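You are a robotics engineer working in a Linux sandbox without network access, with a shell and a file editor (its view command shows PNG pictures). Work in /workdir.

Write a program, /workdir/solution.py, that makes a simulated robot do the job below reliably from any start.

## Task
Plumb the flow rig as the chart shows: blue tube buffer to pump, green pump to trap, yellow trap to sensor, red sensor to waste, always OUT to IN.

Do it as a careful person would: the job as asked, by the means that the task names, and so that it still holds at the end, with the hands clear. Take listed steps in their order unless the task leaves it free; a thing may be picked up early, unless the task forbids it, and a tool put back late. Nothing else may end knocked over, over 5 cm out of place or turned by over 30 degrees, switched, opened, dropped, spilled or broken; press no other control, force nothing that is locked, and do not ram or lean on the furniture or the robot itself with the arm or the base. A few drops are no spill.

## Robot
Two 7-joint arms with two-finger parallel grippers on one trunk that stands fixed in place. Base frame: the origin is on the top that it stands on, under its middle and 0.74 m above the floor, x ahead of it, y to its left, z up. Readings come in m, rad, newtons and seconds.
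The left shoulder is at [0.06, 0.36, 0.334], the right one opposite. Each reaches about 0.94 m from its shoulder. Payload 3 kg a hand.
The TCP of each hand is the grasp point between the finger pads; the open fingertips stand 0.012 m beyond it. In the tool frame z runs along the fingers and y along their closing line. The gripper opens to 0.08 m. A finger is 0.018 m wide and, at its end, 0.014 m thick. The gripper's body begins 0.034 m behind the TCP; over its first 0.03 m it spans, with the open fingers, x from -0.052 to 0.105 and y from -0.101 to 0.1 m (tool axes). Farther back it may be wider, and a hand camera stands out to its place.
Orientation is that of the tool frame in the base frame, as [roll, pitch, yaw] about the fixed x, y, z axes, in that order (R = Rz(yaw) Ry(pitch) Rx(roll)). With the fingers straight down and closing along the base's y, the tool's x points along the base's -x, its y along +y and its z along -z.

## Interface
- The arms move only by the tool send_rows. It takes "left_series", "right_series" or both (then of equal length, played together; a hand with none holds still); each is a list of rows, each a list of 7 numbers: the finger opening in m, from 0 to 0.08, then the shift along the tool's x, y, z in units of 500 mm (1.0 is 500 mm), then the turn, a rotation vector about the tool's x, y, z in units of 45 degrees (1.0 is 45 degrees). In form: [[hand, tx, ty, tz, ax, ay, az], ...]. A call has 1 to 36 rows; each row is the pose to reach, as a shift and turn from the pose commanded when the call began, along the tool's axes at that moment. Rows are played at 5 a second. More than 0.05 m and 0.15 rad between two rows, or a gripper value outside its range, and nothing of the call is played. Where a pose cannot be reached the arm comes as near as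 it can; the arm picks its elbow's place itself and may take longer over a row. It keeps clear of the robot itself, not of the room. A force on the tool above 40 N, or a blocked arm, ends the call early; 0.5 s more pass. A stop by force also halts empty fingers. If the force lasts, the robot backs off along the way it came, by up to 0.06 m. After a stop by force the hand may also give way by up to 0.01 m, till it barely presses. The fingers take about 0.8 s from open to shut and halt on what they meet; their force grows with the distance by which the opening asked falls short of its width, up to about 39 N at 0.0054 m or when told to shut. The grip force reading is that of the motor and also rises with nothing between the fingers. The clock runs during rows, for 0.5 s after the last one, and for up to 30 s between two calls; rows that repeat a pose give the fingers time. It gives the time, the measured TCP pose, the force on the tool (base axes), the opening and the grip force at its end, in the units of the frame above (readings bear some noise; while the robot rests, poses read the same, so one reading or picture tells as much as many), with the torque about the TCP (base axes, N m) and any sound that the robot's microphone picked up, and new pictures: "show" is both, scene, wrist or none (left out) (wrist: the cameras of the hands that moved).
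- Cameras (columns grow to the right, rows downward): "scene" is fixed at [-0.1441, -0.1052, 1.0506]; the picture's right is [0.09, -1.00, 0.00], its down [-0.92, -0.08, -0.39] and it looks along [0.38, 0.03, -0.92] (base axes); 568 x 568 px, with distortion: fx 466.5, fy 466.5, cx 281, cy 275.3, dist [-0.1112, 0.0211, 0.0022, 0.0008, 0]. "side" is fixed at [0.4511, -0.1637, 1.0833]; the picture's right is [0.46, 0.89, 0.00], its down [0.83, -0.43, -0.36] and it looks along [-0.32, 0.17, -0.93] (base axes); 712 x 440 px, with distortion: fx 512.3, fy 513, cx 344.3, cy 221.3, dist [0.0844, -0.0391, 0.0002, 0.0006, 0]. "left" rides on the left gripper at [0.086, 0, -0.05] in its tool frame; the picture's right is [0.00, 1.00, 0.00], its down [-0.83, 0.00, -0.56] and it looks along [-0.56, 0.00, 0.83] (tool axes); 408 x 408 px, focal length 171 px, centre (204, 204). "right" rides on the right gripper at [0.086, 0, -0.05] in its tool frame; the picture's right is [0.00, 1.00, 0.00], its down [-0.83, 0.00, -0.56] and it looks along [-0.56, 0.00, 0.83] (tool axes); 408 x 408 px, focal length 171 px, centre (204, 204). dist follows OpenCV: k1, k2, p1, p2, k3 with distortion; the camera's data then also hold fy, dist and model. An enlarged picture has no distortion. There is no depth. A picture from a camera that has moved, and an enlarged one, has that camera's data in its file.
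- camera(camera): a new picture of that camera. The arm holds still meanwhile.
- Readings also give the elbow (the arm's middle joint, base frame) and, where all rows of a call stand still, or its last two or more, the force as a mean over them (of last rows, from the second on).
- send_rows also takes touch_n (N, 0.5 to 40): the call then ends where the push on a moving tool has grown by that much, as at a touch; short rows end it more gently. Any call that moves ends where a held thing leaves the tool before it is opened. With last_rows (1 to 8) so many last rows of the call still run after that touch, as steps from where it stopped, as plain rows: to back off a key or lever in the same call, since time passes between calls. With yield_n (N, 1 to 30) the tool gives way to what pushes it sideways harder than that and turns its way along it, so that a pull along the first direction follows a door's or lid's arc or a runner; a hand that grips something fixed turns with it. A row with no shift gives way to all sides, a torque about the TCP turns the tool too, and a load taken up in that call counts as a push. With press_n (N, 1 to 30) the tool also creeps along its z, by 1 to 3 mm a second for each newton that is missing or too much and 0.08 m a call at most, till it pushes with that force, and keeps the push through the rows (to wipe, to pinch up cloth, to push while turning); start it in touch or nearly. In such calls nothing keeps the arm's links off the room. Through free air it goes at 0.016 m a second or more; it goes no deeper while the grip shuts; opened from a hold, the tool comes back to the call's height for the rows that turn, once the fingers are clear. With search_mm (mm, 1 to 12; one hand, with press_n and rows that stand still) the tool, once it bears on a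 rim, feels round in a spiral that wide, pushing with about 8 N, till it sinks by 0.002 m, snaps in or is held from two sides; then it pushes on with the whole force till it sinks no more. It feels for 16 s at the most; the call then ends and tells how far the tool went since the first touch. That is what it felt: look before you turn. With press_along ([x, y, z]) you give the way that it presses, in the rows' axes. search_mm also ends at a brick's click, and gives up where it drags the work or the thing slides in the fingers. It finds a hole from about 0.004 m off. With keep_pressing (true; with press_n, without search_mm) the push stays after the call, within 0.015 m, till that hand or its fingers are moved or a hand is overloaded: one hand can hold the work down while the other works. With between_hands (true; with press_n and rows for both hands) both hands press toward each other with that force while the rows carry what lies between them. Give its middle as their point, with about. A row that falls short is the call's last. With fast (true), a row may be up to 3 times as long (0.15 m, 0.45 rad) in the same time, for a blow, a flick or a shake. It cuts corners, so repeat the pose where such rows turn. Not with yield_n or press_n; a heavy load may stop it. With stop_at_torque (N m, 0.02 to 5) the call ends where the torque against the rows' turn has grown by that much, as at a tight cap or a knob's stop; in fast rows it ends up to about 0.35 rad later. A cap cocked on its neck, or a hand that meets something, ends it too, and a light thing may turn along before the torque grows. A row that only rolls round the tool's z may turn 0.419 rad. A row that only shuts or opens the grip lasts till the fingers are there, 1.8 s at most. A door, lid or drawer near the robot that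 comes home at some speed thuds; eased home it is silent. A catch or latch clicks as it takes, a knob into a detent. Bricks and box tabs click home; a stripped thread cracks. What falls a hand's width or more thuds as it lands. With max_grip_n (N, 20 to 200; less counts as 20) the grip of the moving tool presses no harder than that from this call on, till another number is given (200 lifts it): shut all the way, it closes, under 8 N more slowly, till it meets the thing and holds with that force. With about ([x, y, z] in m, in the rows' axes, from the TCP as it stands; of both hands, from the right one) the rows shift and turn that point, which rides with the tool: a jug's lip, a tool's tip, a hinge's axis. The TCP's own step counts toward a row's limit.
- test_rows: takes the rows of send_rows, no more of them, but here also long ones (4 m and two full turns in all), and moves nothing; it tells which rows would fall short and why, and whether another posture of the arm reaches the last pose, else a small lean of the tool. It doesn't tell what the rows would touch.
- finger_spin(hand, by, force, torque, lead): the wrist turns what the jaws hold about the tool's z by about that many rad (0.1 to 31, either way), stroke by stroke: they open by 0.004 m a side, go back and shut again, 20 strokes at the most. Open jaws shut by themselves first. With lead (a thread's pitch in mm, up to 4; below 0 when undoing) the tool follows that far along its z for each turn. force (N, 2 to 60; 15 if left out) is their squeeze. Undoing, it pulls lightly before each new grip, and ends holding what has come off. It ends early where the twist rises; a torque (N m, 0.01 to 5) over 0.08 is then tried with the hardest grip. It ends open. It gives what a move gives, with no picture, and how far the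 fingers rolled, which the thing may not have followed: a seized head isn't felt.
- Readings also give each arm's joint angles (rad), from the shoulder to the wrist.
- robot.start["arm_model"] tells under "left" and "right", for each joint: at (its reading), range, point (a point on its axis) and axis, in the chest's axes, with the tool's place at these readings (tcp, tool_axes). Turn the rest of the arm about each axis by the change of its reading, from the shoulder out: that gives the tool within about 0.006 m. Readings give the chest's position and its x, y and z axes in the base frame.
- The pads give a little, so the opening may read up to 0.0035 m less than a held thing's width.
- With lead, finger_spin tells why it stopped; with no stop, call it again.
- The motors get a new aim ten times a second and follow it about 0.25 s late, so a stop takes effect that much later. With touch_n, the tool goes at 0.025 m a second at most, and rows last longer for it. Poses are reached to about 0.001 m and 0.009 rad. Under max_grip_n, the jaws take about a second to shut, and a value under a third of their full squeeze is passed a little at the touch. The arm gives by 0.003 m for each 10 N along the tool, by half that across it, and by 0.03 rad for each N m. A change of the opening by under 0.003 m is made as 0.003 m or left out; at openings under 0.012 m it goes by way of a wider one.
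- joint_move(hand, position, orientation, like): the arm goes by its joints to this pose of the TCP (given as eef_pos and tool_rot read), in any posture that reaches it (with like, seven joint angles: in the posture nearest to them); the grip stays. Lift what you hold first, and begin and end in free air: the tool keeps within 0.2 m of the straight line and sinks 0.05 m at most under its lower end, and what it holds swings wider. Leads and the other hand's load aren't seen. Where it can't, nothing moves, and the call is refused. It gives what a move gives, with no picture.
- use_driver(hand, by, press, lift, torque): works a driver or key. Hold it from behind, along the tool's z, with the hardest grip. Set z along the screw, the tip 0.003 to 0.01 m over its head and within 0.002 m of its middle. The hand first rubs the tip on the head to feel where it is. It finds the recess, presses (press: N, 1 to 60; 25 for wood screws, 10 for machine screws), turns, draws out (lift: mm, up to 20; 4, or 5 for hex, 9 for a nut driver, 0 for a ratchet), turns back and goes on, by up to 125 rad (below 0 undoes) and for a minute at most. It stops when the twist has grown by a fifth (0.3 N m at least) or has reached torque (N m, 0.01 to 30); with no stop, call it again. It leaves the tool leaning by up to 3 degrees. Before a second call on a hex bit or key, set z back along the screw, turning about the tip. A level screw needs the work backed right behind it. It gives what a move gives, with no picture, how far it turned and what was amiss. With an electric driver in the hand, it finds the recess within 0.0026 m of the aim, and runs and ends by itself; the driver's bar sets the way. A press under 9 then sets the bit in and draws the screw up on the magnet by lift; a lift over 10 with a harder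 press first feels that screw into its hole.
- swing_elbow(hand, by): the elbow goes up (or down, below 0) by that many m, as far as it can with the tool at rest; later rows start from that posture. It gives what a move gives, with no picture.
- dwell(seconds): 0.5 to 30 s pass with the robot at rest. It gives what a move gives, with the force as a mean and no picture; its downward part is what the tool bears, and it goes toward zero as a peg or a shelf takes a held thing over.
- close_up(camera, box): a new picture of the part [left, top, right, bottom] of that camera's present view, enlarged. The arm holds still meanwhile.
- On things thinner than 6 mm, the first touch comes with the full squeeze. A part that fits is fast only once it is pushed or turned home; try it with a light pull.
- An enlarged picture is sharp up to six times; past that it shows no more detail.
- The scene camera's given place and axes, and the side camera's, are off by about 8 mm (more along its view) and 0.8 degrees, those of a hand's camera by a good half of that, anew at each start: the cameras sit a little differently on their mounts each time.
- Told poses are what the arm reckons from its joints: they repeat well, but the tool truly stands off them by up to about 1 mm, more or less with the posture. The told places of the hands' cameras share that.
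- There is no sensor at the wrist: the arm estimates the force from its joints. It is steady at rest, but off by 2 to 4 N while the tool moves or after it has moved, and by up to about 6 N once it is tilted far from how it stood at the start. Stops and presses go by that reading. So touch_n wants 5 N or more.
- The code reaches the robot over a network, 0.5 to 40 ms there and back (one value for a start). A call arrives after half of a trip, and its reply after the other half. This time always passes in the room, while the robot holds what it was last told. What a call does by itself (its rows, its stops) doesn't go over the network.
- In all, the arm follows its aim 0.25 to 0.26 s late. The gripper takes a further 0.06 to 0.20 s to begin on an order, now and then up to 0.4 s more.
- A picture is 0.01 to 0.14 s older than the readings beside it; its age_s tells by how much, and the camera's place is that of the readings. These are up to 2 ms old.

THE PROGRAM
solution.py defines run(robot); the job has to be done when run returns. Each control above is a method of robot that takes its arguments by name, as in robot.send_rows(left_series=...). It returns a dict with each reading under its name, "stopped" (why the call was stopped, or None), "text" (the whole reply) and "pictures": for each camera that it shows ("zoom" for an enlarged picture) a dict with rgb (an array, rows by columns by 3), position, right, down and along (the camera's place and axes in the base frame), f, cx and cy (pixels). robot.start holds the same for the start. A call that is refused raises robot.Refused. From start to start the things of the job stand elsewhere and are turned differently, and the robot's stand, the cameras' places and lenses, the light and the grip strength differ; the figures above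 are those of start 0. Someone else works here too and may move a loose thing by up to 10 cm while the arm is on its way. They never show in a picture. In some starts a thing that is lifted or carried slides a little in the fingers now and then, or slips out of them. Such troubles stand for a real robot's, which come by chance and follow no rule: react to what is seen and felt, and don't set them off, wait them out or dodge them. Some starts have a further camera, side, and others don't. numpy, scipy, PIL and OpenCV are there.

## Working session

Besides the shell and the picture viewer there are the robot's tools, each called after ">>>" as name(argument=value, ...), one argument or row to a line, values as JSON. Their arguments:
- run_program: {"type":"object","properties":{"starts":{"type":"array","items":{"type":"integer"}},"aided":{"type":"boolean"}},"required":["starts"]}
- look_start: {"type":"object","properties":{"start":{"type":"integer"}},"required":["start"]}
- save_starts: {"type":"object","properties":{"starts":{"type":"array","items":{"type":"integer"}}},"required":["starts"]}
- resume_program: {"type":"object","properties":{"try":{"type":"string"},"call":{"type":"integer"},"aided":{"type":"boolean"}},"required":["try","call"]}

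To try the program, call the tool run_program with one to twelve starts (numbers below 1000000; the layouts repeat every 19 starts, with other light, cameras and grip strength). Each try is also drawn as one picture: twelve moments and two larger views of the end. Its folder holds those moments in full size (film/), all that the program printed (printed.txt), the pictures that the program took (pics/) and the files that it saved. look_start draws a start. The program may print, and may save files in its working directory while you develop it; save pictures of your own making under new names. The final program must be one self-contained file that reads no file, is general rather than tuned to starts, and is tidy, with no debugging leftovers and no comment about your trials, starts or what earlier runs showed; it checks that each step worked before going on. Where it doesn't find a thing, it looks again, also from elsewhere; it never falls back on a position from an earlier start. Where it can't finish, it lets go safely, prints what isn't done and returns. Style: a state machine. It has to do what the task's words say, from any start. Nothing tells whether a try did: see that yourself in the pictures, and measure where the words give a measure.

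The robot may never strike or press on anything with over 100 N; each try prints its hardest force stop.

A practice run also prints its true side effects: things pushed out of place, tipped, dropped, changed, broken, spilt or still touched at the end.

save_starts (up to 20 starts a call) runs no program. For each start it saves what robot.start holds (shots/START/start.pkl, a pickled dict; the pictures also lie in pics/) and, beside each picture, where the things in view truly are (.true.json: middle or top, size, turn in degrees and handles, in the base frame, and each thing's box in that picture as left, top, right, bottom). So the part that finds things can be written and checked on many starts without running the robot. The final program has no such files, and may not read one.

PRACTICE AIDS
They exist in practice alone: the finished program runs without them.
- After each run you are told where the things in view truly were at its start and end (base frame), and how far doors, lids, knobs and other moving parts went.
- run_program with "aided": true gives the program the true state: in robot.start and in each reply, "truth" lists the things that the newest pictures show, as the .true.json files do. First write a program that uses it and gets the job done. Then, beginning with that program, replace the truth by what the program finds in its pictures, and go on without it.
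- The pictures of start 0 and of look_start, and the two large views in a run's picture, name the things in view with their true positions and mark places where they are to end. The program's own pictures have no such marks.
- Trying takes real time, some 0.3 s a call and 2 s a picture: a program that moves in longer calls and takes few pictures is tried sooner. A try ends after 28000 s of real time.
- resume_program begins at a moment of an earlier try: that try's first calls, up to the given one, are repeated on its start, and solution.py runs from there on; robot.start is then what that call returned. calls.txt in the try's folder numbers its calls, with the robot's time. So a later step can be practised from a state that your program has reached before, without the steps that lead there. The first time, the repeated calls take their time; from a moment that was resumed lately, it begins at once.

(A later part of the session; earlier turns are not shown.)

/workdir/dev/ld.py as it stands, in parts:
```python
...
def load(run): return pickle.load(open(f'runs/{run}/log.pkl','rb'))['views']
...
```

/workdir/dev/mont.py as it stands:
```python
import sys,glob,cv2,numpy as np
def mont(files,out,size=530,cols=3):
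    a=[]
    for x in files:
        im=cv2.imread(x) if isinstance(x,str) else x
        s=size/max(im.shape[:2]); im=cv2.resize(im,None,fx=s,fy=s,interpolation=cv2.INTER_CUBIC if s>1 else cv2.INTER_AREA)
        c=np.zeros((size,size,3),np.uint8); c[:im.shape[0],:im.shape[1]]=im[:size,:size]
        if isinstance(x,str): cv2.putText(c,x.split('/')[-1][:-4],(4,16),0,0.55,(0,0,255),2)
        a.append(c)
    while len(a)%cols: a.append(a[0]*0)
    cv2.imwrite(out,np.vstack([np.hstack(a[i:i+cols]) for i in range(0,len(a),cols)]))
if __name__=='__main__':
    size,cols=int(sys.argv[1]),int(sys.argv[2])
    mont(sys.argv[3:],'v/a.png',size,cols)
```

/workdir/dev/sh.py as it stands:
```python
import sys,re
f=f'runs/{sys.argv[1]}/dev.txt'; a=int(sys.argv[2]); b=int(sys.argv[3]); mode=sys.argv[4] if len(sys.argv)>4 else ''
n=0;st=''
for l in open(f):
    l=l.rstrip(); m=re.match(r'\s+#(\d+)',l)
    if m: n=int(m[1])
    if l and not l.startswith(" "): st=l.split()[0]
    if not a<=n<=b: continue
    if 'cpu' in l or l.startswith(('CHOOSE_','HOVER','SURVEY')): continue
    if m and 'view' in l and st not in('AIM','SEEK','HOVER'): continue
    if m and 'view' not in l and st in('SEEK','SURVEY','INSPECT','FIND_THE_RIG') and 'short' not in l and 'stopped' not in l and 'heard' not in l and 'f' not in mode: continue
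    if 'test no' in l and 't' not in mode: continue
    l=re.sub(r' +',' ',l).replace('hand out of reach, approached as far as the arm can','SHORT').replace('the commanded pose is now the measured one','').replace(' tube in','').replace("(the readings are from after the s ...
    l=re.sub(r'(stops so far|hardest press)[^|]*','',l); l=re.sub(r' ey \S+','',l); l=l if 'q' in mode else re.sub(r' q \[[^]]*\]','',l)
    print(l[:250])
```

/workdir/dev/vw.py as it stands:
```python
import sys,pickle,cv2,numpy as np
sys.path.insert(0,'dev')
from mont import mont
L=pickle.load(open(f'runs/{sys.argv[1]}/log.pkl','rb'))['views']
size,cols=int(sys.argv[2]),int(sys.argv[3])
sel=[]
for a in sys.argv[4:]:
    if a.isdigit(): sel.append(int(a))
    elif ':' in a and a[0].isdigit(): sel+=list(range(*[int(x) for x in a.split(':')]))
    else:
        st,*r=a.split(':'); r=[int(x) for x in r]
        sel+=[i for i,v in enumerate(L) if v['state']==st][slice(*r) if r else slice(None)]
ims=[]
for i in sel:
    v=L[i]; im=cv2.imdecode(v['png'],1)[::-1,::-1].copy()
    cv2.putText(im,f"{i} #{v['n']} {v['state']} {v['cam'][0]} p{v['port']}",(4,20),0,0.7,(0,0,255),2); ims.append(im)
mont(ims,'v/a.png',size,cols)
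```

View /workdir/runs/017_start3/film.png

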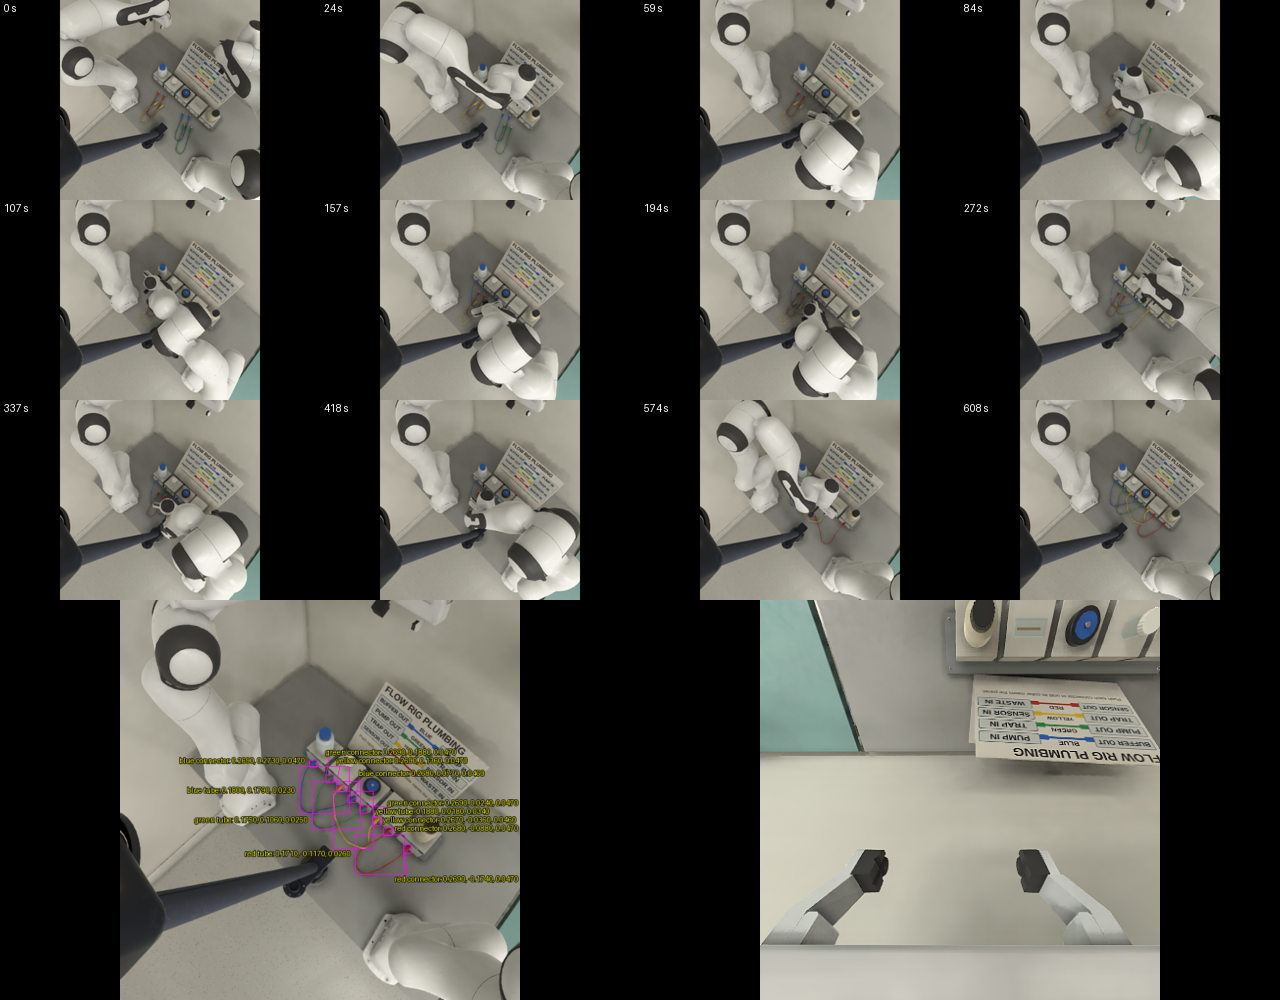

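```bash
cd /workdir; python3 dev/sh.py 017_start3 36 700 | cut -c1-190 | grep -vE "^ (true|target)"
```

```text
 rig [0.2795 0.0509 0. 0.0138] [ 0.0031 0.0017 -0.01 0.0045 -0.0047 -0.0013]
 rig [ 0.2801 0.0498 -0.0002 0.181 ] [-0.0016 0.0042 -0.0054 0.0027 0.0091 0.004 ]
SEEK blue BUFFER OUT right
 #40 view 10
 conn [ 0.2259 -0.031 0.0065] 23 0 0.91
 conn [ 0.2452 -0.0774 0.0065] 22 0 0.9
 grip [ 0.2194 -0.0337 0.0155] [23. 26. 0.] spot -0.007 open 0.021 cost 0.05 plug
 #52 53.6 r p [ 0.2049 -0.0413 0.0518] [23.1 26.2 -0.1] F [1.1, 2.2, -0.7] w 0.0204
 #53 view 14
 fit blue [ 0.3 0.4 -0. ] -0.1 0.85
TAKE blue BUFFER OUT right
 #54 56.1 r T p [ 0.2185 -0.0333 0.0155] [23.1 26.1 -0.1] F [1.2, 1.0, 0.2] w 0.0204
 #55 57.2 r p [ 0.2184 -0.0334 0.0155] [23.1 26.1 -0.1] F [1.1, 0.8, 0.5] w 0.0116
 #56 58.8 r p [ 0.2088 -0.038 0.037 ] [23.1 26.1 -0. ] F [-0.6, -0.1, 0.1] w 0.0116
CARRY blue BUFFER OUT right
 #74 61.7 r p [0.2173 0.0419 0.0757] [15.8 27. 6. ] F [1.7, 0.2, -0.6] w 0.0116 | stopped in row 7 (right hand): the arm was blocked (arm near the robot's body); 
 SETBACK stopped in row 7 (right hand): the arm was blocked (arm near the robot's body); 
RECOVER blue BUFFER OUT right
 #75 63.0 r p [0.2325 0.0417 0.1008] [15.8 27. 6. ] F [1.1, 1.5, -0.2] w 0.0116 
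LAY_OUT blue BUFFER OUT right
 #78 66.0 r p [0.2119 0.0301 0.0416] [ 0.3 25.9 -0. ] F [-0.9, 1.5, 1.8] w 0.0115 
 #79 68.0 r T p [0.2129 0.0303 0.0166] [ 0.5 26.2 -0.4] F [0.8, 0.6, -0.5] w 0.0115 
 #80 69.2 r p [0.2128 0.0304 0.0166] [ 0.5 26.3 -0.4] F [1.0, 0.7, -0.2] w 0.0225 
 #81 69.9 r p [0.2129 0.0305 0.0165] [ 0.5 26.3 -0.4] F [0.6, 0.7, 0.1] w 0.0225 | stopped in row 1 (right hand): the arm was blocked (arm near the robot's body); 
 SETBACK stopped in row 1 (right hand): the arm was blocked (arm near the robot's body); 
RECOVER blue BUFFER OUT right
 #82 70.8 r p [0.2129 0.0305 0.0165] [ 0.5 26.3 -0.4] F [0.6, 0.8, 0.2] w 0.0255 
 #83 72.2 r p [0.2277 0.031 0.0415] [ 0.5 26.3 -0.4] F [0.2, 0.8, -1.0] w 0.0255 
SEEK blue BUFFER OUT right
 #89 view 15
 conn [0.2258 0.0295 0.0065] 22 0 0.92
 conn [ 0.2575 -0.0806 0.0065] 2 0 0.92
 grip [0.2193 0.0269 0.0155] [22. 26. 0.] spot -0.007 open 0.021 cost 0.05 plug
 #101 89.6 r p [0.2035 0.02 0.0517] [21.8 26. 0.1] F [0.7, 0.1, 1.3] w 0.0213 
 #102 view 19
 fit blue [-0.3 0.2 -0. ] 0.2 0.85
TAKE blue BUFFER OUT right
 #103 92.2 r T p [0.2189 0.0267 0.0153] [21.8 26. 0.1] F [0.9, -0.3, -0.2] w 0.0213 
 #104 93.4 r p [0.2189 0.0267 0.0152] [21.8 26. 0.1] F [0.7, -0.5, -0.2] w 0.0115 
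 #105 94.7 r p [0.2096 0.0234 0.0367] [21.8 26. 0.1] F [-0.2, 1.8, -0.6] w 0.0115 
CARRY blue BUFFER OUT right
 #121 98.9 r p [0.2388 0.2684 0.0544] [-1.2 27.1 16.8] F [-0.2, 0.2, -0.5] w 0.0118 
AIM blue BUFFER OUT right
 #122 view 20
 held (array([ 0.3, -1.4, 0.9]), 4) true (array([-0.2, -0.5, 0.8]), 3)
 #142 102.1 r p [0.2468 0.2707 0.0536] [-4.4 25.2 16.8] F [-0.2, 2.7, 0.0] w 0.0118 
PRESS blue BUFFER OUT right
 #143 106.5 r P p [0.262 0.271 0.0551] [-3.6 22.8 16.6] F [-1.3, -0.2, 0.5] w 0.0118 the right went: [0.0072, 0.0002, 0.0012] | heard: snap | | stopped in row 3 (right hand): it sank and bea
 #144 107.7 r p [0.2618 0.271 0.0551] [-3.5 23.2 16.3] F [-0.2, 1.8, 1.3] w 0.0227 
 #145 109.0 r p [0.2528 0.2643 0.076 ] [-3.5 23.2 16.3] F [1.3, 0.7, -1.3] w 0.0227 
SEEK blue PUMP IN right
 #148 view 21
 conn [ 0.2006 -0.0161 0.0065] -72 0 0.93
 grip [ 0.1984 -0.0095 0.0155] [-42. 18. 0.] spot -0.007 open 0.033 cost 0.92 plug
 #160 121.9 r p [ 0.1891 -0.0009 0.0541] [-41.7 18. 0.3] F [-0.2, 0.1, -0.4] w 0.0332 
 #161 view 25
 fit blue [ 0. 0.3 -0. ] 0.2 0.87
TAKE blue PUMP IN right
 #162 124.5 r T p [ 0.1983 -0.0094 0.0152] [-41.5 18. -0.2] F [-0.4, 0.5, 0.6] w 0.0332 
 #163 125.7 r p [ 0.1984 -0.0094 0.0152] [-41.5 18. -0.2] F [-0.6, 0.7, 0.5] w 0.0115 
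 #164 127.0 r p [ 0.1929 -0.0045 0.0381] [-41.5 18. -0.2] F [1.0, 0.0, 0.5] w 0.0115 
CARRY blue PUMP IN right
 #166 130.0 r p [0.2394 0.0753 0.0542] [ 0.3 19.9 -0.2] F [-0.4, 0.9, -1.3] w 0.0116 
AIM blue PUMP IN right
 #167 view 26
 held (array([ 0.2, -0.8, 1.2]), 4) true (array([ 1.3, -0.3, 0.3]), 4)
 #169 132.4 r p [0.2484 0.0758 0.0538] [ 0.3 18.1 -0.3] F [-0.8, 0.7, 0.0] w 0.0116 
PRESS blue PUMP IN right
 #170 137.2 r P p [0.2625 0.0762 0.0556] [ 0.6 15.4 -0.7] F [2.7, 1.2, -0.3] w 0.0116 the right went: [0.0086, 0.0, 0.0012] | heard: snap | | stopped in row 3 (right hand): it sank and bears
 #171 138.3 r p [0.2624 0.0762 0.0555] [ 0.6 15.4 -0.7] F [1.8, 0.8, -0.5] w 0.0225 
 #172 139.8 r p [0.2557 0.0764 0.0789] [ 0.6 15.4 -0.7] F [1.5, 0.4, -0.9] w 0.0225 
SEEK green PUMP OUT right
 #178 view 27
 conn [0.1806 0.1158 0.0269] 54 6 0.88
 grip [0.1764 0.1102 0.0352] [64. 30. 0.] spot -0.007 open 0.024 cost 2.08 plug
 #190 156.5 r p [0.1687 0.0919 0.0694] [63.8 30.3 0.2] F [-0.3, 2.0, 0.2] w 0.0239 
 #191 view 31
 fit green [-0.3 -0.2 -0. ] -0.0 0.82
TAKE green TRAP IN right
 #192 159.0 r T p [0.1768 0.1104 0.0351] [64.1 30. -0.4] F [2.2, 1.2, 0.6] w 0.0239 
 #193 160.1 r p [0.1768 0.1103 0.0351] [64.1 30. -0.4] F [2.1, 1.2, 0.6] w 0.0118 
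 #194 161.6 r p [0.1713 0.0995 0.0557] [64.1 30. -0.4] F [1.3, 1.3, -0.6] w 0.0118 
CARRY green TRAP IN right
 #196 165.0 r p [0.2408 0.1878 0.0545] [ 0.5 26.1 -0.4] F [-0.2, 0.6, -0.4] w 0.0118 
AIM green TRAP IN right
 #197 view 32
 held (array([ 0.2, -0.8, 0.8]), 2) true (array([0. , 0.2, 0.2]), 2)
 #199 167.4 r p [0.2483 0.1882 0.0543] [ 0.5 26.1 -0.4] F [0.6, 0.3, -0.4] w 0.0118 
PRESS green TRAP IN right
 #200 171.4 r P p [0.2633 0.1883 0.0561] [ 0.7 23.2 -1. ] F [-1.0, -0.1, -1.1] w 0.0118 the right went: [0.008, 0.0003, 0.0014] | heard: snap | | stopped in row 3 (right hand): it sank and b
 #201 172.6 r p [0.2633 0.1883 0.056 ] [ 0.7 23.2 -1. ] F [0.3, 0.9, -1.1] w 0.0228 
 #202 174.1 r p [0.2535 0.1886 0.0783] [ 0.7 23.2 -1.1] F [0.7, 0.0, -0.7] w 0.0228 
SEEK green PUMP OUT right
 #208 view 33
 conn [ 0.1977 -0.0302 0.0065] -64 0 0.93
 grip [ 0.1946 -0.0239 0.0155] [-34. 18. -0.] spot -0.007 open 0.033 cost 0.77 plug
 #220 191.3 r p [ 0.1841 -0.0171 0.054 ] [-34.2 18. 0.2] F [-0.7, 0.7, 0.2] w 0.0337 
 #221 view 37
 fit green [ 0.5 -0. 0. ] 0.1 0.87
TAKE green PUMP OUT right
 #222 193.9 r T p [ 0.1947 -0.0239 0.0158] [-34.1 18. -0.3] F [1.2, 0.6, -0.1] w 0.0337 
 #223 195.3 r p [ 0.1947 -0.0239 0.0158] [-34.1 18. -0.3] F [1.2, 0.8, -0.2] w 0.0118 
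 #224 196.8 r p [ 0.1889 -0.0195 0.038 ] [-34.1 18. -0.3] F [-1.0, 0.9, -1.2] w 0.0118 
CARRY green PUMP OUT right
 #226 199.4 r p [0.2398 0.0236 0.0555] [ 0.4 20.2 -0.4] F [1.6, 1.0, -0.2] w 0.0115 
AIM green PUMP OUT right
 #227 view 38
 held (array([-0.1, -0.8, 0. ]), 4) true (array([-1.1, -0.6, -0.4]), 4)
 #229 201.8 r p [0.2486 0.0239 0.0556] [-0.1 18.1 -0.1] F [0.8, 0.5, -1.3] w 0.0115 
PRESS green PUMP OUT right
 #230 205.9 r P p [0.2635 0.0245 0.0572] [ 0.4 15. -0.7] F [-1.0, 2.2, 0.5] w 0.0115 the right went: [0.0084, 0.0, 0.0012] | heard: snap | | stopped in row 3 (right hand): it sank and bears 
 #231 207.1 r p [0.2634 0.0246 0.0571] [ 0.4 15. -0.7] F [0.2, 2.3, 1.1] w 0.0225 
 #232 208.6 r p [0.2576 0.0245 0.0796] [ 0.4 15. -0.7] F [-0.2, -0.1, -0.6] w 0.0225 
SEEK yellow TRAP OUT right
 #238 view 39
 conn [0.1511 0.1722 0.0072] -4 -4 0.91
 conn [0.1631 0.1241 0.0072] 0 -4 0.8
 grip [0.0351 0.1179 0.0156] [ 7. -28. 0.] spot -0.129 open 0.015 cost 5.75
 #250 225.2 r p [0.0534 0.1208 0.0514] [ 6.7 -28.2 -0.1] F [-0.2, 0.2, -0.2] w 0.0151 
 #251 view 43
TAKE yellow SENSOR IN right
 #252 227.8 r T p [0.0351 0.1182 0.016 ] [ 6.9 -27.8 0.2] F [0.3, 1.0, 1.9] w 0.0151 
 #253 228.9 r p [0.0352 0.1183 0.0155] [ 6.9 -27.8 0.2] F [0.6, 0.9, 1.7] w 0.0024 
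 #254 230.2 r p [0.0463 0.1192 0.036 ] [ 6.9 -27.8 0.2] F [0.2, 0.5, 1.2] w 0.0024 
LAY_OUT yellow SENSOR IN right
 #263 233.9 r p [ 0.0799 -0.0154 0.0687] [ 0.1 -37.6 -0. ] F [0.5, 0.3, 2.3] w 0.0024 
 #264 235.8 r T p [ 0.0806 -0.015 0.0428] [ 0.4 -38.1 0.4] F [0.6, 0.8, 3.3] w 0.0024 
 #265 236.9 r p [ 0.0805 -0.0151 0.0427] [ 0.4 -38.1 0.4] F [0.5, 0.8, 3.1] w 0.0183 
 #266 238.3 r p [ 0.0954 -0.0157 0.062 ] [ 0.4 -38.1 0.4] F [-1.8, 0.0, 1.6] w 0.0183 
SEEK yellow SENSOR IN right
 #269 view 44
 conn [ 0.2061 -0.0153 0.0073] -5 -4 0.92
 grip [ 0.1992 -0.0147 0.0149] [-5. 13. 0.] spot -0.007 open 0.021 cost 0.0 plug
 #281 250.0 r p [ 0.1907 -0.0132 0.0537] [-4.9 13.2 0.1] F [-1.1, 0.3, -1.3] w 0.0207 
 #282 view 48
 fit yellow [-1.3 -0. 0.1] -0.7 0.87
TAKE yellow SENSOR IN right
 #283 252.5 r T p [ 0.1989 -0.0155 0.0156] [-5.2 13. -0. ] F [-0.7, 1.2, -1.2] w 0.0207 
 #284 253.6 r p [ 0.1989 -0.0155 0.0155] [-5.2 13. -0. ] F [-0.8, 1.1, -1.2] w 0.0116 
 #285 255.0 r p [ 0.1942 -0.0146 0.0381] [-5.2 13.1 -0. ] F [-0.2, 0.2, -1.3] w 0.0116 
CARRY yellow SENSOR IN right
 #287 257.2 r p [ 0.2394 -0.036 0.0537] [-0.1 19.1 0. ] F [0.3, 1.2, -1.3] w 0.0116 
AIM yellow SENSOR IN right
 #288 view 49
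 held (array([-0.4, -0.8, -0.3]), 6) true (array([-0.4, 0. , -1.3]), 6)
 #290 259.6 r p [ 0.2479 -0.0369 0.0542] [ 0.4 15.9 0.1] F [-0.1, 0.5, -0.9] w 0.0116 
PRESS yellow SENSOR IN right
 #291 264.1 r P p [ 0.2628 -0.0358 0.0557] [ 0.8 13.3 -0.3] F [0.4, -1.1, -0.7] w 0.0116 the right went: [0.0083, 0.0001, 0.0012] | heard: snap | | stopped in row 3 (right hand): it sank and
 #292 265.2 r p [ 0.2628 -0.0358 0.0557] [ 0.8 13.3 -0.3] F [1.7, -0.6, -0.8] w 0.0225 
 #293 266.7 r p [ 0.2571 -0.036 0.0785] [ 0.8 13.3 -0.3] F [2.0, 1.4, -0.3] w 0.0225 
SEEK yellow TRAP OUT right
 #299 view 50
 conn [0.1468 0.1525 0.0065] 64 0 0.77
 grip [0.1113 0.0671 0.0147] [ 38. -15. -0.] spot -0.093 open 0.026 cost 5.97
 #311 282.6 r p [0.1199 0.073 0.0526] [ 38.4 -14.9 0. ] F [0.0, -0.4, 0.6] w 0.026 
 #312 view 54
TAKE yellow TRAP OUT right
 #313 285.0 r T p [0.112 0.0676 0.0147] [ 38.4 -14.9 0. ] F [0.1, -0.9, 0.4] w 0.026 
 #314 286.4 r p [0.112 0.0677 0.0147] [ 38.1 -14.9 -0. ] F [0.6, -0.9, -0.5] w 0.0024 
 #315 287.9 r p [0.1167 0.0711 0.0376] [ 38.1 -14.9 -0. ] F [-0.2, 0.6, -1.9] w 0.0024 
LAY_OUT yellow TRAP OUT right
 #318 291.4 r p [ 0.1127 -0.0152 0.0456] [ 0.2 -14.8 -0.1] F [0.1, 1.0, 0.1] w 0.0024 
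 #319 293.4 r T p [ 0.113 -0.015 0.0201] [ -0.2 -14.8 -0.1] F [1.4, -0.5, -1.6] w 0.0024 
 #320 294.5 r p [ 0.113 -0.015 0.0201] [ -0.2 -14.9 -0.1] F [1.4, -0.6, -1.4] w 0.0183 
 #321 295.9 r p [ 0.1191 -0.0151 0.0432] [ -0.2 -14.9 -0.1] F [-0.3, 0.9, 0.8] w 0.0183 
SEEK yellow TRAP OUT right
 #324 view 55
 conn [0.2512 0.0233 0.0065] 22 0 0.85
 grip [0.1985 0.0022 0.0145] [20. 13. 0.] spot -0.057 open 0.015 cost 4.5
 #336 307.5 r p [ 0.19 -0.0011 0.054 ] [20.3 13. -0.5] F [0.2, 1.1, -0.9] w 0.0146 
 #337 view 59
TAKE yellow TRAP OUT right
 #338 310.1 r T p [0.1989 0.0028 0.0151] [20.2 12.8 -0. ] F [2.9, 1.6, -1.3] w 0.0146 
 #339 311.2 r p [0.1993 0.0024 0.0151] [19.7 12.8 0. ] F [2.3, 1.0, -1.7] w 0.0027 
 #340 312.8 r p [ 0.1944 -0. 0.0377] [19.8 13.2 0.1] F [0.9, 1.2, -0.8] w 0.0027 
LAY_OUT yellow TRAP OUT right
 #343 315.7 r p [0.1633 0.0605 0.0455] [-0.1 12.5 -0.1] F [0.8, 0.3, 0.0] w 0.0027 
 #344 317.6 r T p [0.1638 0.0598 0.0194] [-0.1 12.9 0.3] F [0.2, 0.3, 0.8] w 0.0027 
 #345 318.8 r p [0.1638 0.0599 0.0193] [-0.1 12.9 0.3] F [-0.2, 0.8, 0.4] w 0.0176 
 #346 320.3 r p [0.1582 0.0603 0.0425] [-0.1 12.9 0.3] F [0.5, -0.1, -0.6] w 0.0176 
SEEK yellow TRAP OUT right
 #349 view 60
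 conn [0.2091 0.0879 0.0087] 27 -12 0.82
 grip [0.1807 0.0726 0.0227] [30. 13. 0.] spot -0.033 open 0.015 cost 4.15
 #361 331.9 r p [0.173 0.0678 0.0619] [29.9 12.9 0.2] F [0.2, -0.4, -0.9] w 0.0155 
 #362 view 64
TAKE yellow TRAP OUT right
 #363 334.5 r T p [0.1807 0.0727 0.0231] [29.9 12.9 0.2] F [-0.3, -0.1, 1.5] w 0.0155 
 #364 335.6 r p [0.1808 0.0727 0.023 ] [29.9 12.9 0.2] F [-0.2, 0.0, 1.5] w 0.0024 
 #365 337.0 r p [0.176 0.0698 0.0458] [29.9 12.9 0.2] F [1.0, -0.1, -0.5] w 0.0024 
LAY_OUT yellow TRAP OUT right
 #368 340.3 r p [0.1715 0.1201 0.0408] [ 0. 13. 0.] F [0.8, 0.5, -0.6] w 0.0024 
 #369 342.2 r T p [0.1724 0.1198 0.0165] [ 0.2 13. 0.4] F [0.6, 0.9, 2.4] w 0.0024 
 #370 343.6 r p [0.173 0.1187 0.0159] [ 0.1 13.1 0.3] F [0.9, -1.3, 2.1] w 0.0181 
 #371 344.9 r p [0.1665 0.1196 0.0387] [ 0.2 13. 0.4] F [0.9, 0.7, -0.7] w 0.0183 
SEEK yellow TRAP OUT right
 #374 view 65
 conn [0.1961 0.1309 0.008 ] 39 -8 0.82
 grip [0.1621 0.102 0.0204] [42. 13. 0.] spot -0.045 open 0.015 cost 4.51
 #386 356.7 r p [0.1553 0.0954 0.0586] [42.6 12.9 0.2] F [1.5, -0.3, -0.1] w 0.0151 
 #387 view 69
TAKE yellow TRAP OUT right
 #388 358.7 r T p [0.1607 0.1007 0.0318] [42.6 12.9 0.2] F [0.7, 1.9, -0.4] w 0.0151 | stopped in row 8 (right hand): the arm was blocked (arm near the robot's body); 
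 #389 359.8 r p [0.1607 0.1007 0.0317] [42.6 12.9 0.2] F [0.4, 1.9, -0.3] w 0.026 
 #390 361.4 r p [0.1564 0.097 0.0552] [42.6 12.9 0.2] F [1.7, 0.7, -0.1] w 0.026 
SEEK yellow TRAP OUT right
 #393 view 70
 conn [0.1961 0.1308 0.008 ] 39 -8 0.8
 grip [0.1461 0.0839 0.0176] [50. 13. -0.] spot -0.069 open 0.015 cost 5.24
 #405 374.7 r p [0.1402 0.0763 0.0572] [50.2 12.8 0.2] F [0.4, 0.4, -0.3] w 0.0154 
 #406 view 74
TAKE yellow TRAP OUT right
 #407 375.5 r T p [0.1401 0.0763 0.0573] [50.2 12.8 0.2] F [0.9, 1.9, -0.1] w 0.0154 | stopped in row 2 (right hand): the arm was blocked (arm near the robot's body); 
 #408 376.6 r p [0.1401 0.0763 0.0572] [50.2 12.8 0.2] F [1.0, 1.8, 0.0] w 0.0265 
 #409 378.2 r p [0.1363 0.0719 0.0807] [50.2 12.8 0.2] F [1.9, 0.3, 0.3] w 0.0265 
SEEK yellow TRAP OUT right
 #412 view 75
 conn [0.1963 0.1308 0.008 ] 39 -9 0.82
 grip [0.1218 0.0577 0.0159] [47. -0. 0.] spot -0.105 open 0.015 cost 5.64
 #426 391.7 r p [0.1207 0.0585 0.0551] [46.8 0.3 0.2] F [0.4, 0.0, -0.7] w 0.0153 
 #427 view 79
SEEK yellow TRAP OUT right
 #430 view 80
 conn [0.1961 0.1309 0.008 ] 39 -8 0.81
 grip [0.1218 0.0576 0.0154] [48. -0. 0.] spot -0.105 open 0.015 cost 5.67
 #444 404.7 r p [0.1229 0.0574 0.0549] [48.1 0.3 -0.1] F [0.0, -1.0, -1.0] w 0.0153 
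 #445 view 84
TAKE yellow TRAP OUT right
 #446 407.1 r T p [0.122 0.0575 0.0153] [48.1 -0.2 -0.1] F [-1.1, 1.5, 0.1] w 0.0153 
 #447 408.4 r p [0.122 0.0575 0.0152] [48.1 -0.2 -0.1] F [-1.1, 1.7, 0.2] w 0.0025 
 #448 409.8 r p [0.1218 0.0579 0.0396] [48.1 -0.2 -0.1] F [-0.8, -0.6, -0.4] w 0.0025 
LAY_OUT yellow TRAP OUT right
 #451 413.4 r p [0.103 0.0745 0.0603] [ 0.5 -10.3 -0.1] F [-1.7, 0.4, 0.0] w 0.0025 
 #452 415.5 r T p [0.1024 0.0757 0.036 ] [ -0. -10.3 -0.1] F [-0.4, 0.6, -0.5] w 0.0025 
 #453 416.9 r p [0.1024 0.0757 0.036 ] [ -0. -10.3 -0.1] F [-0.6, 1.0, -0.1] w 0.0185 
 #454 418.4 r p [0.1065 0.0751 0.0597] [ -0. -10.3 -0.1] F [0.4, 0.4, -0.5] w 0.0185 
SEEK yellow TRAP OUT right
 #457 view 85
 conn [0.1925 0.0908 0.0088] 32 -13 0.9
 grip [0.1839 0.0854 0.0181] [32. 13. 0.] spot -0.011 open 0.021 cost 0.31 plug
 #469 430.5 r p [0.1765 0.0805 0.0568] [32. 12.9 -0. ] F [1.5, 0.1, -1.0] w 0.0214 
 #470 view 89
 fit yellow [-0.4 0.4 0. ] -0.0 0.85
TAKE yellow TRAP OUT right
 #471 433.0 r T p [0.1842 0.0855 0.0183] [32. 13.3 0.1] F [1.7, -0.7, -1.5] w 0.0214 
 #472 434.1 r p [0.1842 0.0855 0.0182] [32. 13.3 0.1] F [1.7, -0.5, -1.6] w 0.0113 
 #473 435.4 r p [0.1794 0.0828 0.0418] [32. 13.3 0.1] F [1.2, 1.0, -1.1] w 0.0113 
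CARRY yellow TRAP OUT right
 #475 438.2 r p [0.2346 0.1352 0.0524] [ 0.1 28.3 0.2] F [1.6, 2.2, -2.1] w 0.0113 
AIM yellow TRAP OUT right
 #476 view 90
 held (array([-0. , -0.8, 0.4]), 4) true (array([ 0.4, -0.3, 0.2]), 3)
 #478 440.5 r p [0.2439 0.1358 0.0528] [ 0.4 26.1 -0.3] F [1.2, 0.8, -1.6] w 0.0113 
PRESS yellow TRAP OUT right
 #479 450.8 r P p [0.2593 0.1358 0.0553] [ 1.9 23.8 -0.3] F [-2.1, 0.9, -1.6] w 0.0118 the right went: [0.0099, -0.0005, 0.002] | heard: snap | | stopped in row 3 (right hand): it sank and b
 #480 451.9 r p [0.2593 0.1358 0.0552] [ 1.9 23.8 -0.3] F [-1.5, 0.8, -2.0] w 0.0227 
 #481 453.5 r p [0.2498 0.1358 0.077 ] [ 1.9 23.8 -0.3] F [-0.2, 3.1, -2.4] w 0.0227 
SEEK red SENSOR OUT right
 #487 view 91
 conn [0.2328 0.1603 0.0065] 14 0 0.92
 conn [0.2187 0.2073 0.0065] 16 0 0.91
 grip [0.0988 0.1202 0.0147] [ 12. -15. 0.] spot -0.141 open 0.015 cost 5.88
 #499 468.9 r p [0.1085 0.1218 0.0543] [ 12.1 -15.1 -0. ] F [-0.8, 1.0, 1.4] w 0.0155 
 #500 view 95
TAKE red WASTE IN right
 #501 471.5 r T p [0.099 0.1204 0.0149] [ 11.6 -15.1 -0.1] F [0.4, 1.6, -0.2] w 0.0155 
 #502 472.7 r p [0.099 0.1204 0.0149] [ 11.6 -15.1 -0.1] F [0.5, 1.7, -0.1] w 0.0024 
 #503 474.0 r p [0.105 0.1217 0.0381] [ 11.6 -15.1 -0.1] F [0.3, 0.2, -0.5] w 0.0024 
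LAY_OUT red WASTE IN right
 #508 477.2 r p [ 0.084 -0.0002 0.0718] [ 0.4 -25. 0.1] F [0.7, 0.2, -0.2] w 0.0022 
 #509 479.1 r T p [0.0833 0.0009 0.0457] [ -0.7 -25.4 -0.3] F [0.5, -0.8, 0.1] w 0.0022 
 #510 480.3 r p [0.0833 0.0009 0.0456] [ -0.7 -25.4 -0.3] F [0.7, -0.9, 0.0] w 0.0183 
 #511 481.6 r p [0.0932 0.0005 0.0674] [ -0.7 -25.4 -0.3] F [0.0, -0.7, -0.7] w 0.0183 
SEEK red WASTE IN right
 #514 view 96
 conn [0.2114 0.0466 0.0065] 18 0 0.87
 conn [0.173 0.1449 0.0065] 46 0 0.82
 grip [0.1134 0.0139 0.0242] [ 20. -15. 0.] spot -0.105 open 0.015 cost 5.34
 #530 499.4 l p [0.1224 0.0183 0.0635] [ 19.9 -15. 0.1] F [-0.4, -0.5, 1.4] w 0.0148 
 #531 view 100
TAKE red WASTE IN left
 #532 502.0 l T p [0.1131 0.0135 0.0242] [ 19.9 -15. 0.1] F [-0.3, -1.1, 0.7] w 0.0148 
 #533 503.3 l p [0.1131 0.0135 0.0241] [ 19.9 -15. 0.1] F [-0.3, -1.1, 0.8] w 0.0021 
 #534 504.7 l p [0.1194 0.0155 0.047 ] [ 19.9 -15. 0.1] F [0.3, -0.9, 1.9] w 0.0021 
LAY_OUT red WASTE IN left
 #537 507.8 l p [ 0.1134 -0.0759 0.0411] [ -0. -15.1 0.1] F [0.4, -0.4, 1.1] w 0.0021 
 #538 509.7 l T p [ 0.1138 -0.0752 0.016 ] [ -0. -15.1 0.1] F [0.6, -0.5, 0.8] w 0.0021 
 #539 510.8 l p [ 0.1138 -0.0751 0.016 ] [ 0.5 -15.1 0.1] F [0.0, -1.2, 1.7] w 0.0181 
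 #540 512.4 l p [ 0.1207 -0.0754 0.0394] [ 0.5 -15.1 0.1] F [0.1, 1.6, 0.8] w 0.0181 
SEEK red WASTE IN left
 #543 view 101
 conn [ 0.2183 -0.0757 0.0065] -1 0 0.94
 grip [ 0.2113 -0.0756 0.0155] [-1. 26. -0.] spot -0.007 open 0.021 cost 0.05 plug
 #555 523.9 l p [ 0.1945 -0.0751 0.0518] [-1.2 26.2 0.3] F [0.0, 0.7, 1.2] w 0.0211 
 #556 view 105
 fit red [-0.5 -0.1 -0. ] -0.5 0.83
TAKE red WASTE IN left
 #557 526.4 l T p [ 0.2111 -0.0752 0.0152] [-1.4 26. -0. ] F [-0.9, -0.9, 1.1] w 0.0211 
 #558 527.5 l p [ 0.211 -0.0752 0.0152] [-1.4 26. -0. ] F [-1.0, -0.9, 1.3] w 0.0116 
 #559 529.0 l p [ 0.2006 -0.0756 0.0366] [-1.5 26.1 0. ] F [-0.9, 0.6, -0.1] w 0.0116 
CARRY red WASTE IN left
 #561 531.6 l p [ 0.2389 -0.1723 0.0553] [ 0. 27.8 -0.3] F [-1.1, 0.1, 2.2] w 0.0116 
AIM red WASTE IN left
 #562 view 106
 held (array([-0. , 0.4, -0. ]), 2) true (array([ 0.6, -0.6, 0.2]), 2)
 #564 534.0 l p [ 0.2467 -0.1731 0.0551] [-0.2 28.2 0.1] F [-2.2, 0.4, 1.7] w 0.0116 
PRESS red WASTE IN left
 #565 537.9 l P p [ 0.2632 -0.1739 0.0559] [-0.5 25.8 0.8] F [-2.2, -0.7, 1.0] w 0.0115 the left went: [0.0094, -0.0003, 0.0011] | heard: snap | | stopped in row 3 (left hand): it sank and b
 #566 539.0 l p [ 0.2632 -0.1738 0.0559] [-0.5 25.8 0.8] F [-1.3, -0.5, 1.1] w 0.0225 
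 #567 540.6 l p [ 0.253 -0.1744 0.0778] [-0.5 25.8 0.8] F [-1.7, 0.0, 3.3] w 0.0225 
SEEK red SENSOR OUT left
 #573 view 107
 conn [0.1744 0.0211 0.0065] 63 0 0.92
 grip [0.1739 0.0202 0.0145] [43. 13. 0.] spot -0.001 open 0.028 cost 2.92
 #585 557.1 l p [0.1674 0.0141 0.0541] [43. 12.9 0.3] F [-1.5, -0.2, 1.2] w 0.028 
 #586 view 111
 fit red [-0.3 0.3 -0. ] 0.2 0.84
TAKE red SENSOR OUT left
 #587 559.8 l T p [0.1744 0.0206 0.0147] [43.1 13. -0.1] F [0.0, 0.3, 1.0] w 0.028 
 #588 560.9 l p [0.1744 0.0206 0.0146] [43.1 13. -0.1] F [0.0, 0.3, 1.0] w 0.0118 
 #589 562.2 l p [0.1703 0.0162 0.0377] [43. 13. -0.1] F [-0.4, -0.8, 2.2] w 0.0118 
LAY_OUT red SENSOR OUT left
 #592 565.9 l p [ 0.2045 -0.0741 0.0405] [ 0.3 13.3 -0.1] F [-0.1, 0.8, 1.3] w 0.0118 
 #593 567.8 l T p [ 0.2053 -0.075 0.019 ] [-0.2 12.8 -0. ] F [0.7, 1.8, 3.2] w 0.0118 | stopped in row 6 (left hand): the force on the tool changed by as much as was asked; the commanded pos
 #594 568.9 l p [ 0.2052 -0.075 0.0184] [-0.3 12.8 0.1] F [0.5, 0.8, 3.8] w 0.0228 
 #595 570.5 l p [ 0.1997 -0.0751 0.0413] [-0.3 12.8 -0. ] F [-0.8, 0.1, 0.7] w 0.0228 
 conn [ 0.1763 -0.0016 0.007 ] 65 -3 0.94
 grip [ 0.1734 -0.0079 0.0163] [45. 7. 0.] spot -0.007 open 0.028 cost 0.77 plug
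 #611 580.6 l p [ 0.1708 -0.0114 0.056 ] [45.3 7. -0. ] F [0.0, 0.5, 2.6] w 0.0281 
 #612 view 115
 fit red [-0.9 -0.1 -0. ] -1.0 0.92
TAKE red SENSOR OUT left
 #613 583.0 l T p [ 0.1729 -0.0082 0.0157] [45.3 7.1 -0. ] F [-1.3, 0.2, 1.2] w 0.0281 
 #614 584.3 l p [ 0.1729 -0.0081 0.0156] [45.3 7. -0. ] F [-1.2, 0.3, 1.3] w 0.0115 
 #615 585.9 l p [ 0.1711 -0.0105 0.0392] [45.3 7.1 -0. ] F [-0.6, 0.1, 1.0] w 0.0115 
CARRY red SENSOR OUT left
 #617 588.9 l p [ 0.2385 -0.0865 0.0544] [ 0.1 11.6 -0.1] F [-0.7, 0.1, 0.2] w 0.0115 
AIM red SENSOR OUT left
 #618 view 116
 held (array([-0.6, 0.4, -0.2]), 6) true (array([-0.7, -0.5, -0.4]), 5)
 #620 591.3 l p [ 0.2471 -0.0868 0.0554] [ 0. 7.6 -0.1] F [-0.8, 0.7, -0.3] w 0.0115 
PRESS red SENSOR OUT left
 #621 595.8 l P p [ 0.27 -0.0876 0.0565] [-0.1 5. 0.3] F [-2.5, 0.3, 2.2] w 0.0115 the left went: [0.0154, -0.0001, 0.001] | heard: snap | | stopped in row 3 (left hand): it sank and bears a
 #622 596.9 l p [ 0.27 -0.0876 0.0564] [-0.1 5. 0.3] F [-0.8, 0.2, 0.6] w 0.0225 
 #623 598.5 l p [ 0.2679 -0.0881 0.0806] [-0.1 5. 0.3] F [0.2, 2.3, 1.1] w 0.0225 
INSPECT red SENSOR OUT left
 fit yellow [-1.4 -0.8 -0. ] 1.7 0.94
 fit red [ 0.1 -0.2 -0. ] -0.0 0.93
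 fit red [-0.5 0. -0. ] -0.5 0.93
 fit yellow [-0. -0.7 -0. ] 1.5 0.94
 fit blue [-0.8 0.5 0. ] -2.0 0.93
 fit green [-0.1 -0. -0. ] -0.8 0.93
 fit blue [-0. -0.9 -0. ] 1.6 0.94
 fit green [ 0.1 -0.2 -0. ] 0.4 0.94
FINISH red SENSOR OUT left
 #634 605.7 l p [ 0.2501 -0.019 0.2911] [ 0. -0. -0.1] F [0.5, -0.4, 1.7] w 0.0797 
 #635 607.6 join l p [0.5204 0.2208 0.5507] [ 0. -0.2 -0.1] F [-1.0, -0.5, 0.4] w 0.0797 
```

```bash
cd /workdir && cat > dev/seat.py <<'E'
import pickle,sys,numpy as np
L=pickle.load(open(f'runs/{sys.argv[1]}/log.pkl','rb'))['views']
last={}
for i,v in enumerate(L):
    for t in v['truth'] or []:
        c=t.get('centre')
        if 'connector' in t['name'] and c[0]>0.258 and abs(c[2]-0.047)<0.004:
            k=(t['name'][:3],round(c[1]/0.02))
            k=next((q for q in last if q[0]==k[0] and abs(last[q][1]-c[1])<0.01),k)
            val=(c[0],c[1],c[2],t['yaw'],t['tilt'])
            if k not in last or abs(last[k][0]-c[0])>0.0005 or abs(last[k][3]-val[3])>2.5 or abs(last[k][4]-val[4])>2.5: print(i,v['n'],v['state'],k[0],val); last[k]=val
E
python3 dev/seat.py 017_start3; echo; python3 dev/seat.py 017_start0; python3 dev/vw.py 017_start3 600 3 inspect
```

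```text
21 148 seek blu (0.269, 0.273, 0.047, -88.0, 90)
27 178 seek blu (0.269, 0.076, 0.047, -90.0, 91)
33 208 seek gre (0.269, 0.188, 0.047, -90.0, 90)
39 238 seek gre (0.269, 0.024, 0.047, -90.0, 90)
50 299 seek yel (0.269, -0.036, 0.047, -90.0, 91)
65 374 seek blu (0.268, 0.077, 0.046, -94.0, 93)
91 487 seek yel (0.269, 0.136, 0.047, -89.0, 90)
107 573 seek red (0.269, -0.174, 0.047, -90.0, 90)
112 598 survey yel (0.268, -0.037, 0.046, -89.0, 95)
116 618 aim yel (0.267, -0.036, 0.046, -90.0, 93)
117 626 inspect red (0.268, -0.088, 0.047, -90.0, 88)

16 70 seek blu (0.269, 0.224, 0.047, -90.0, 90)
22 100 seek blu (0.269, 0.026, 0.047, -90.0, 90)
32 149 seek gre (0.269, 0.138, 0.047, -90.0, 90)
38 183 seek gre (0.269, -0.026, 0.047, -89.0, 92)
43 208 survey gre (0.268, 0.137, 0.046, -87.0, 93)
57 280 seek gre (0.268, 0.139, 0.046, -92.0, 92)
72 355 seek gre (0.268, 0.137, 0.047, -87.0, 90)
87 432 inspect yel (0.269, -0.086, 0.047, -89.0, 92)
113 553 seek yel (0.269, 0.086, 0.047, -90.0, 90)
124 609 seek red (0.269, -0.224, 0.047, -91.0, 90)
135 661 inspect red (0.269, -0.138, 0.047, -90.0, 90)
```

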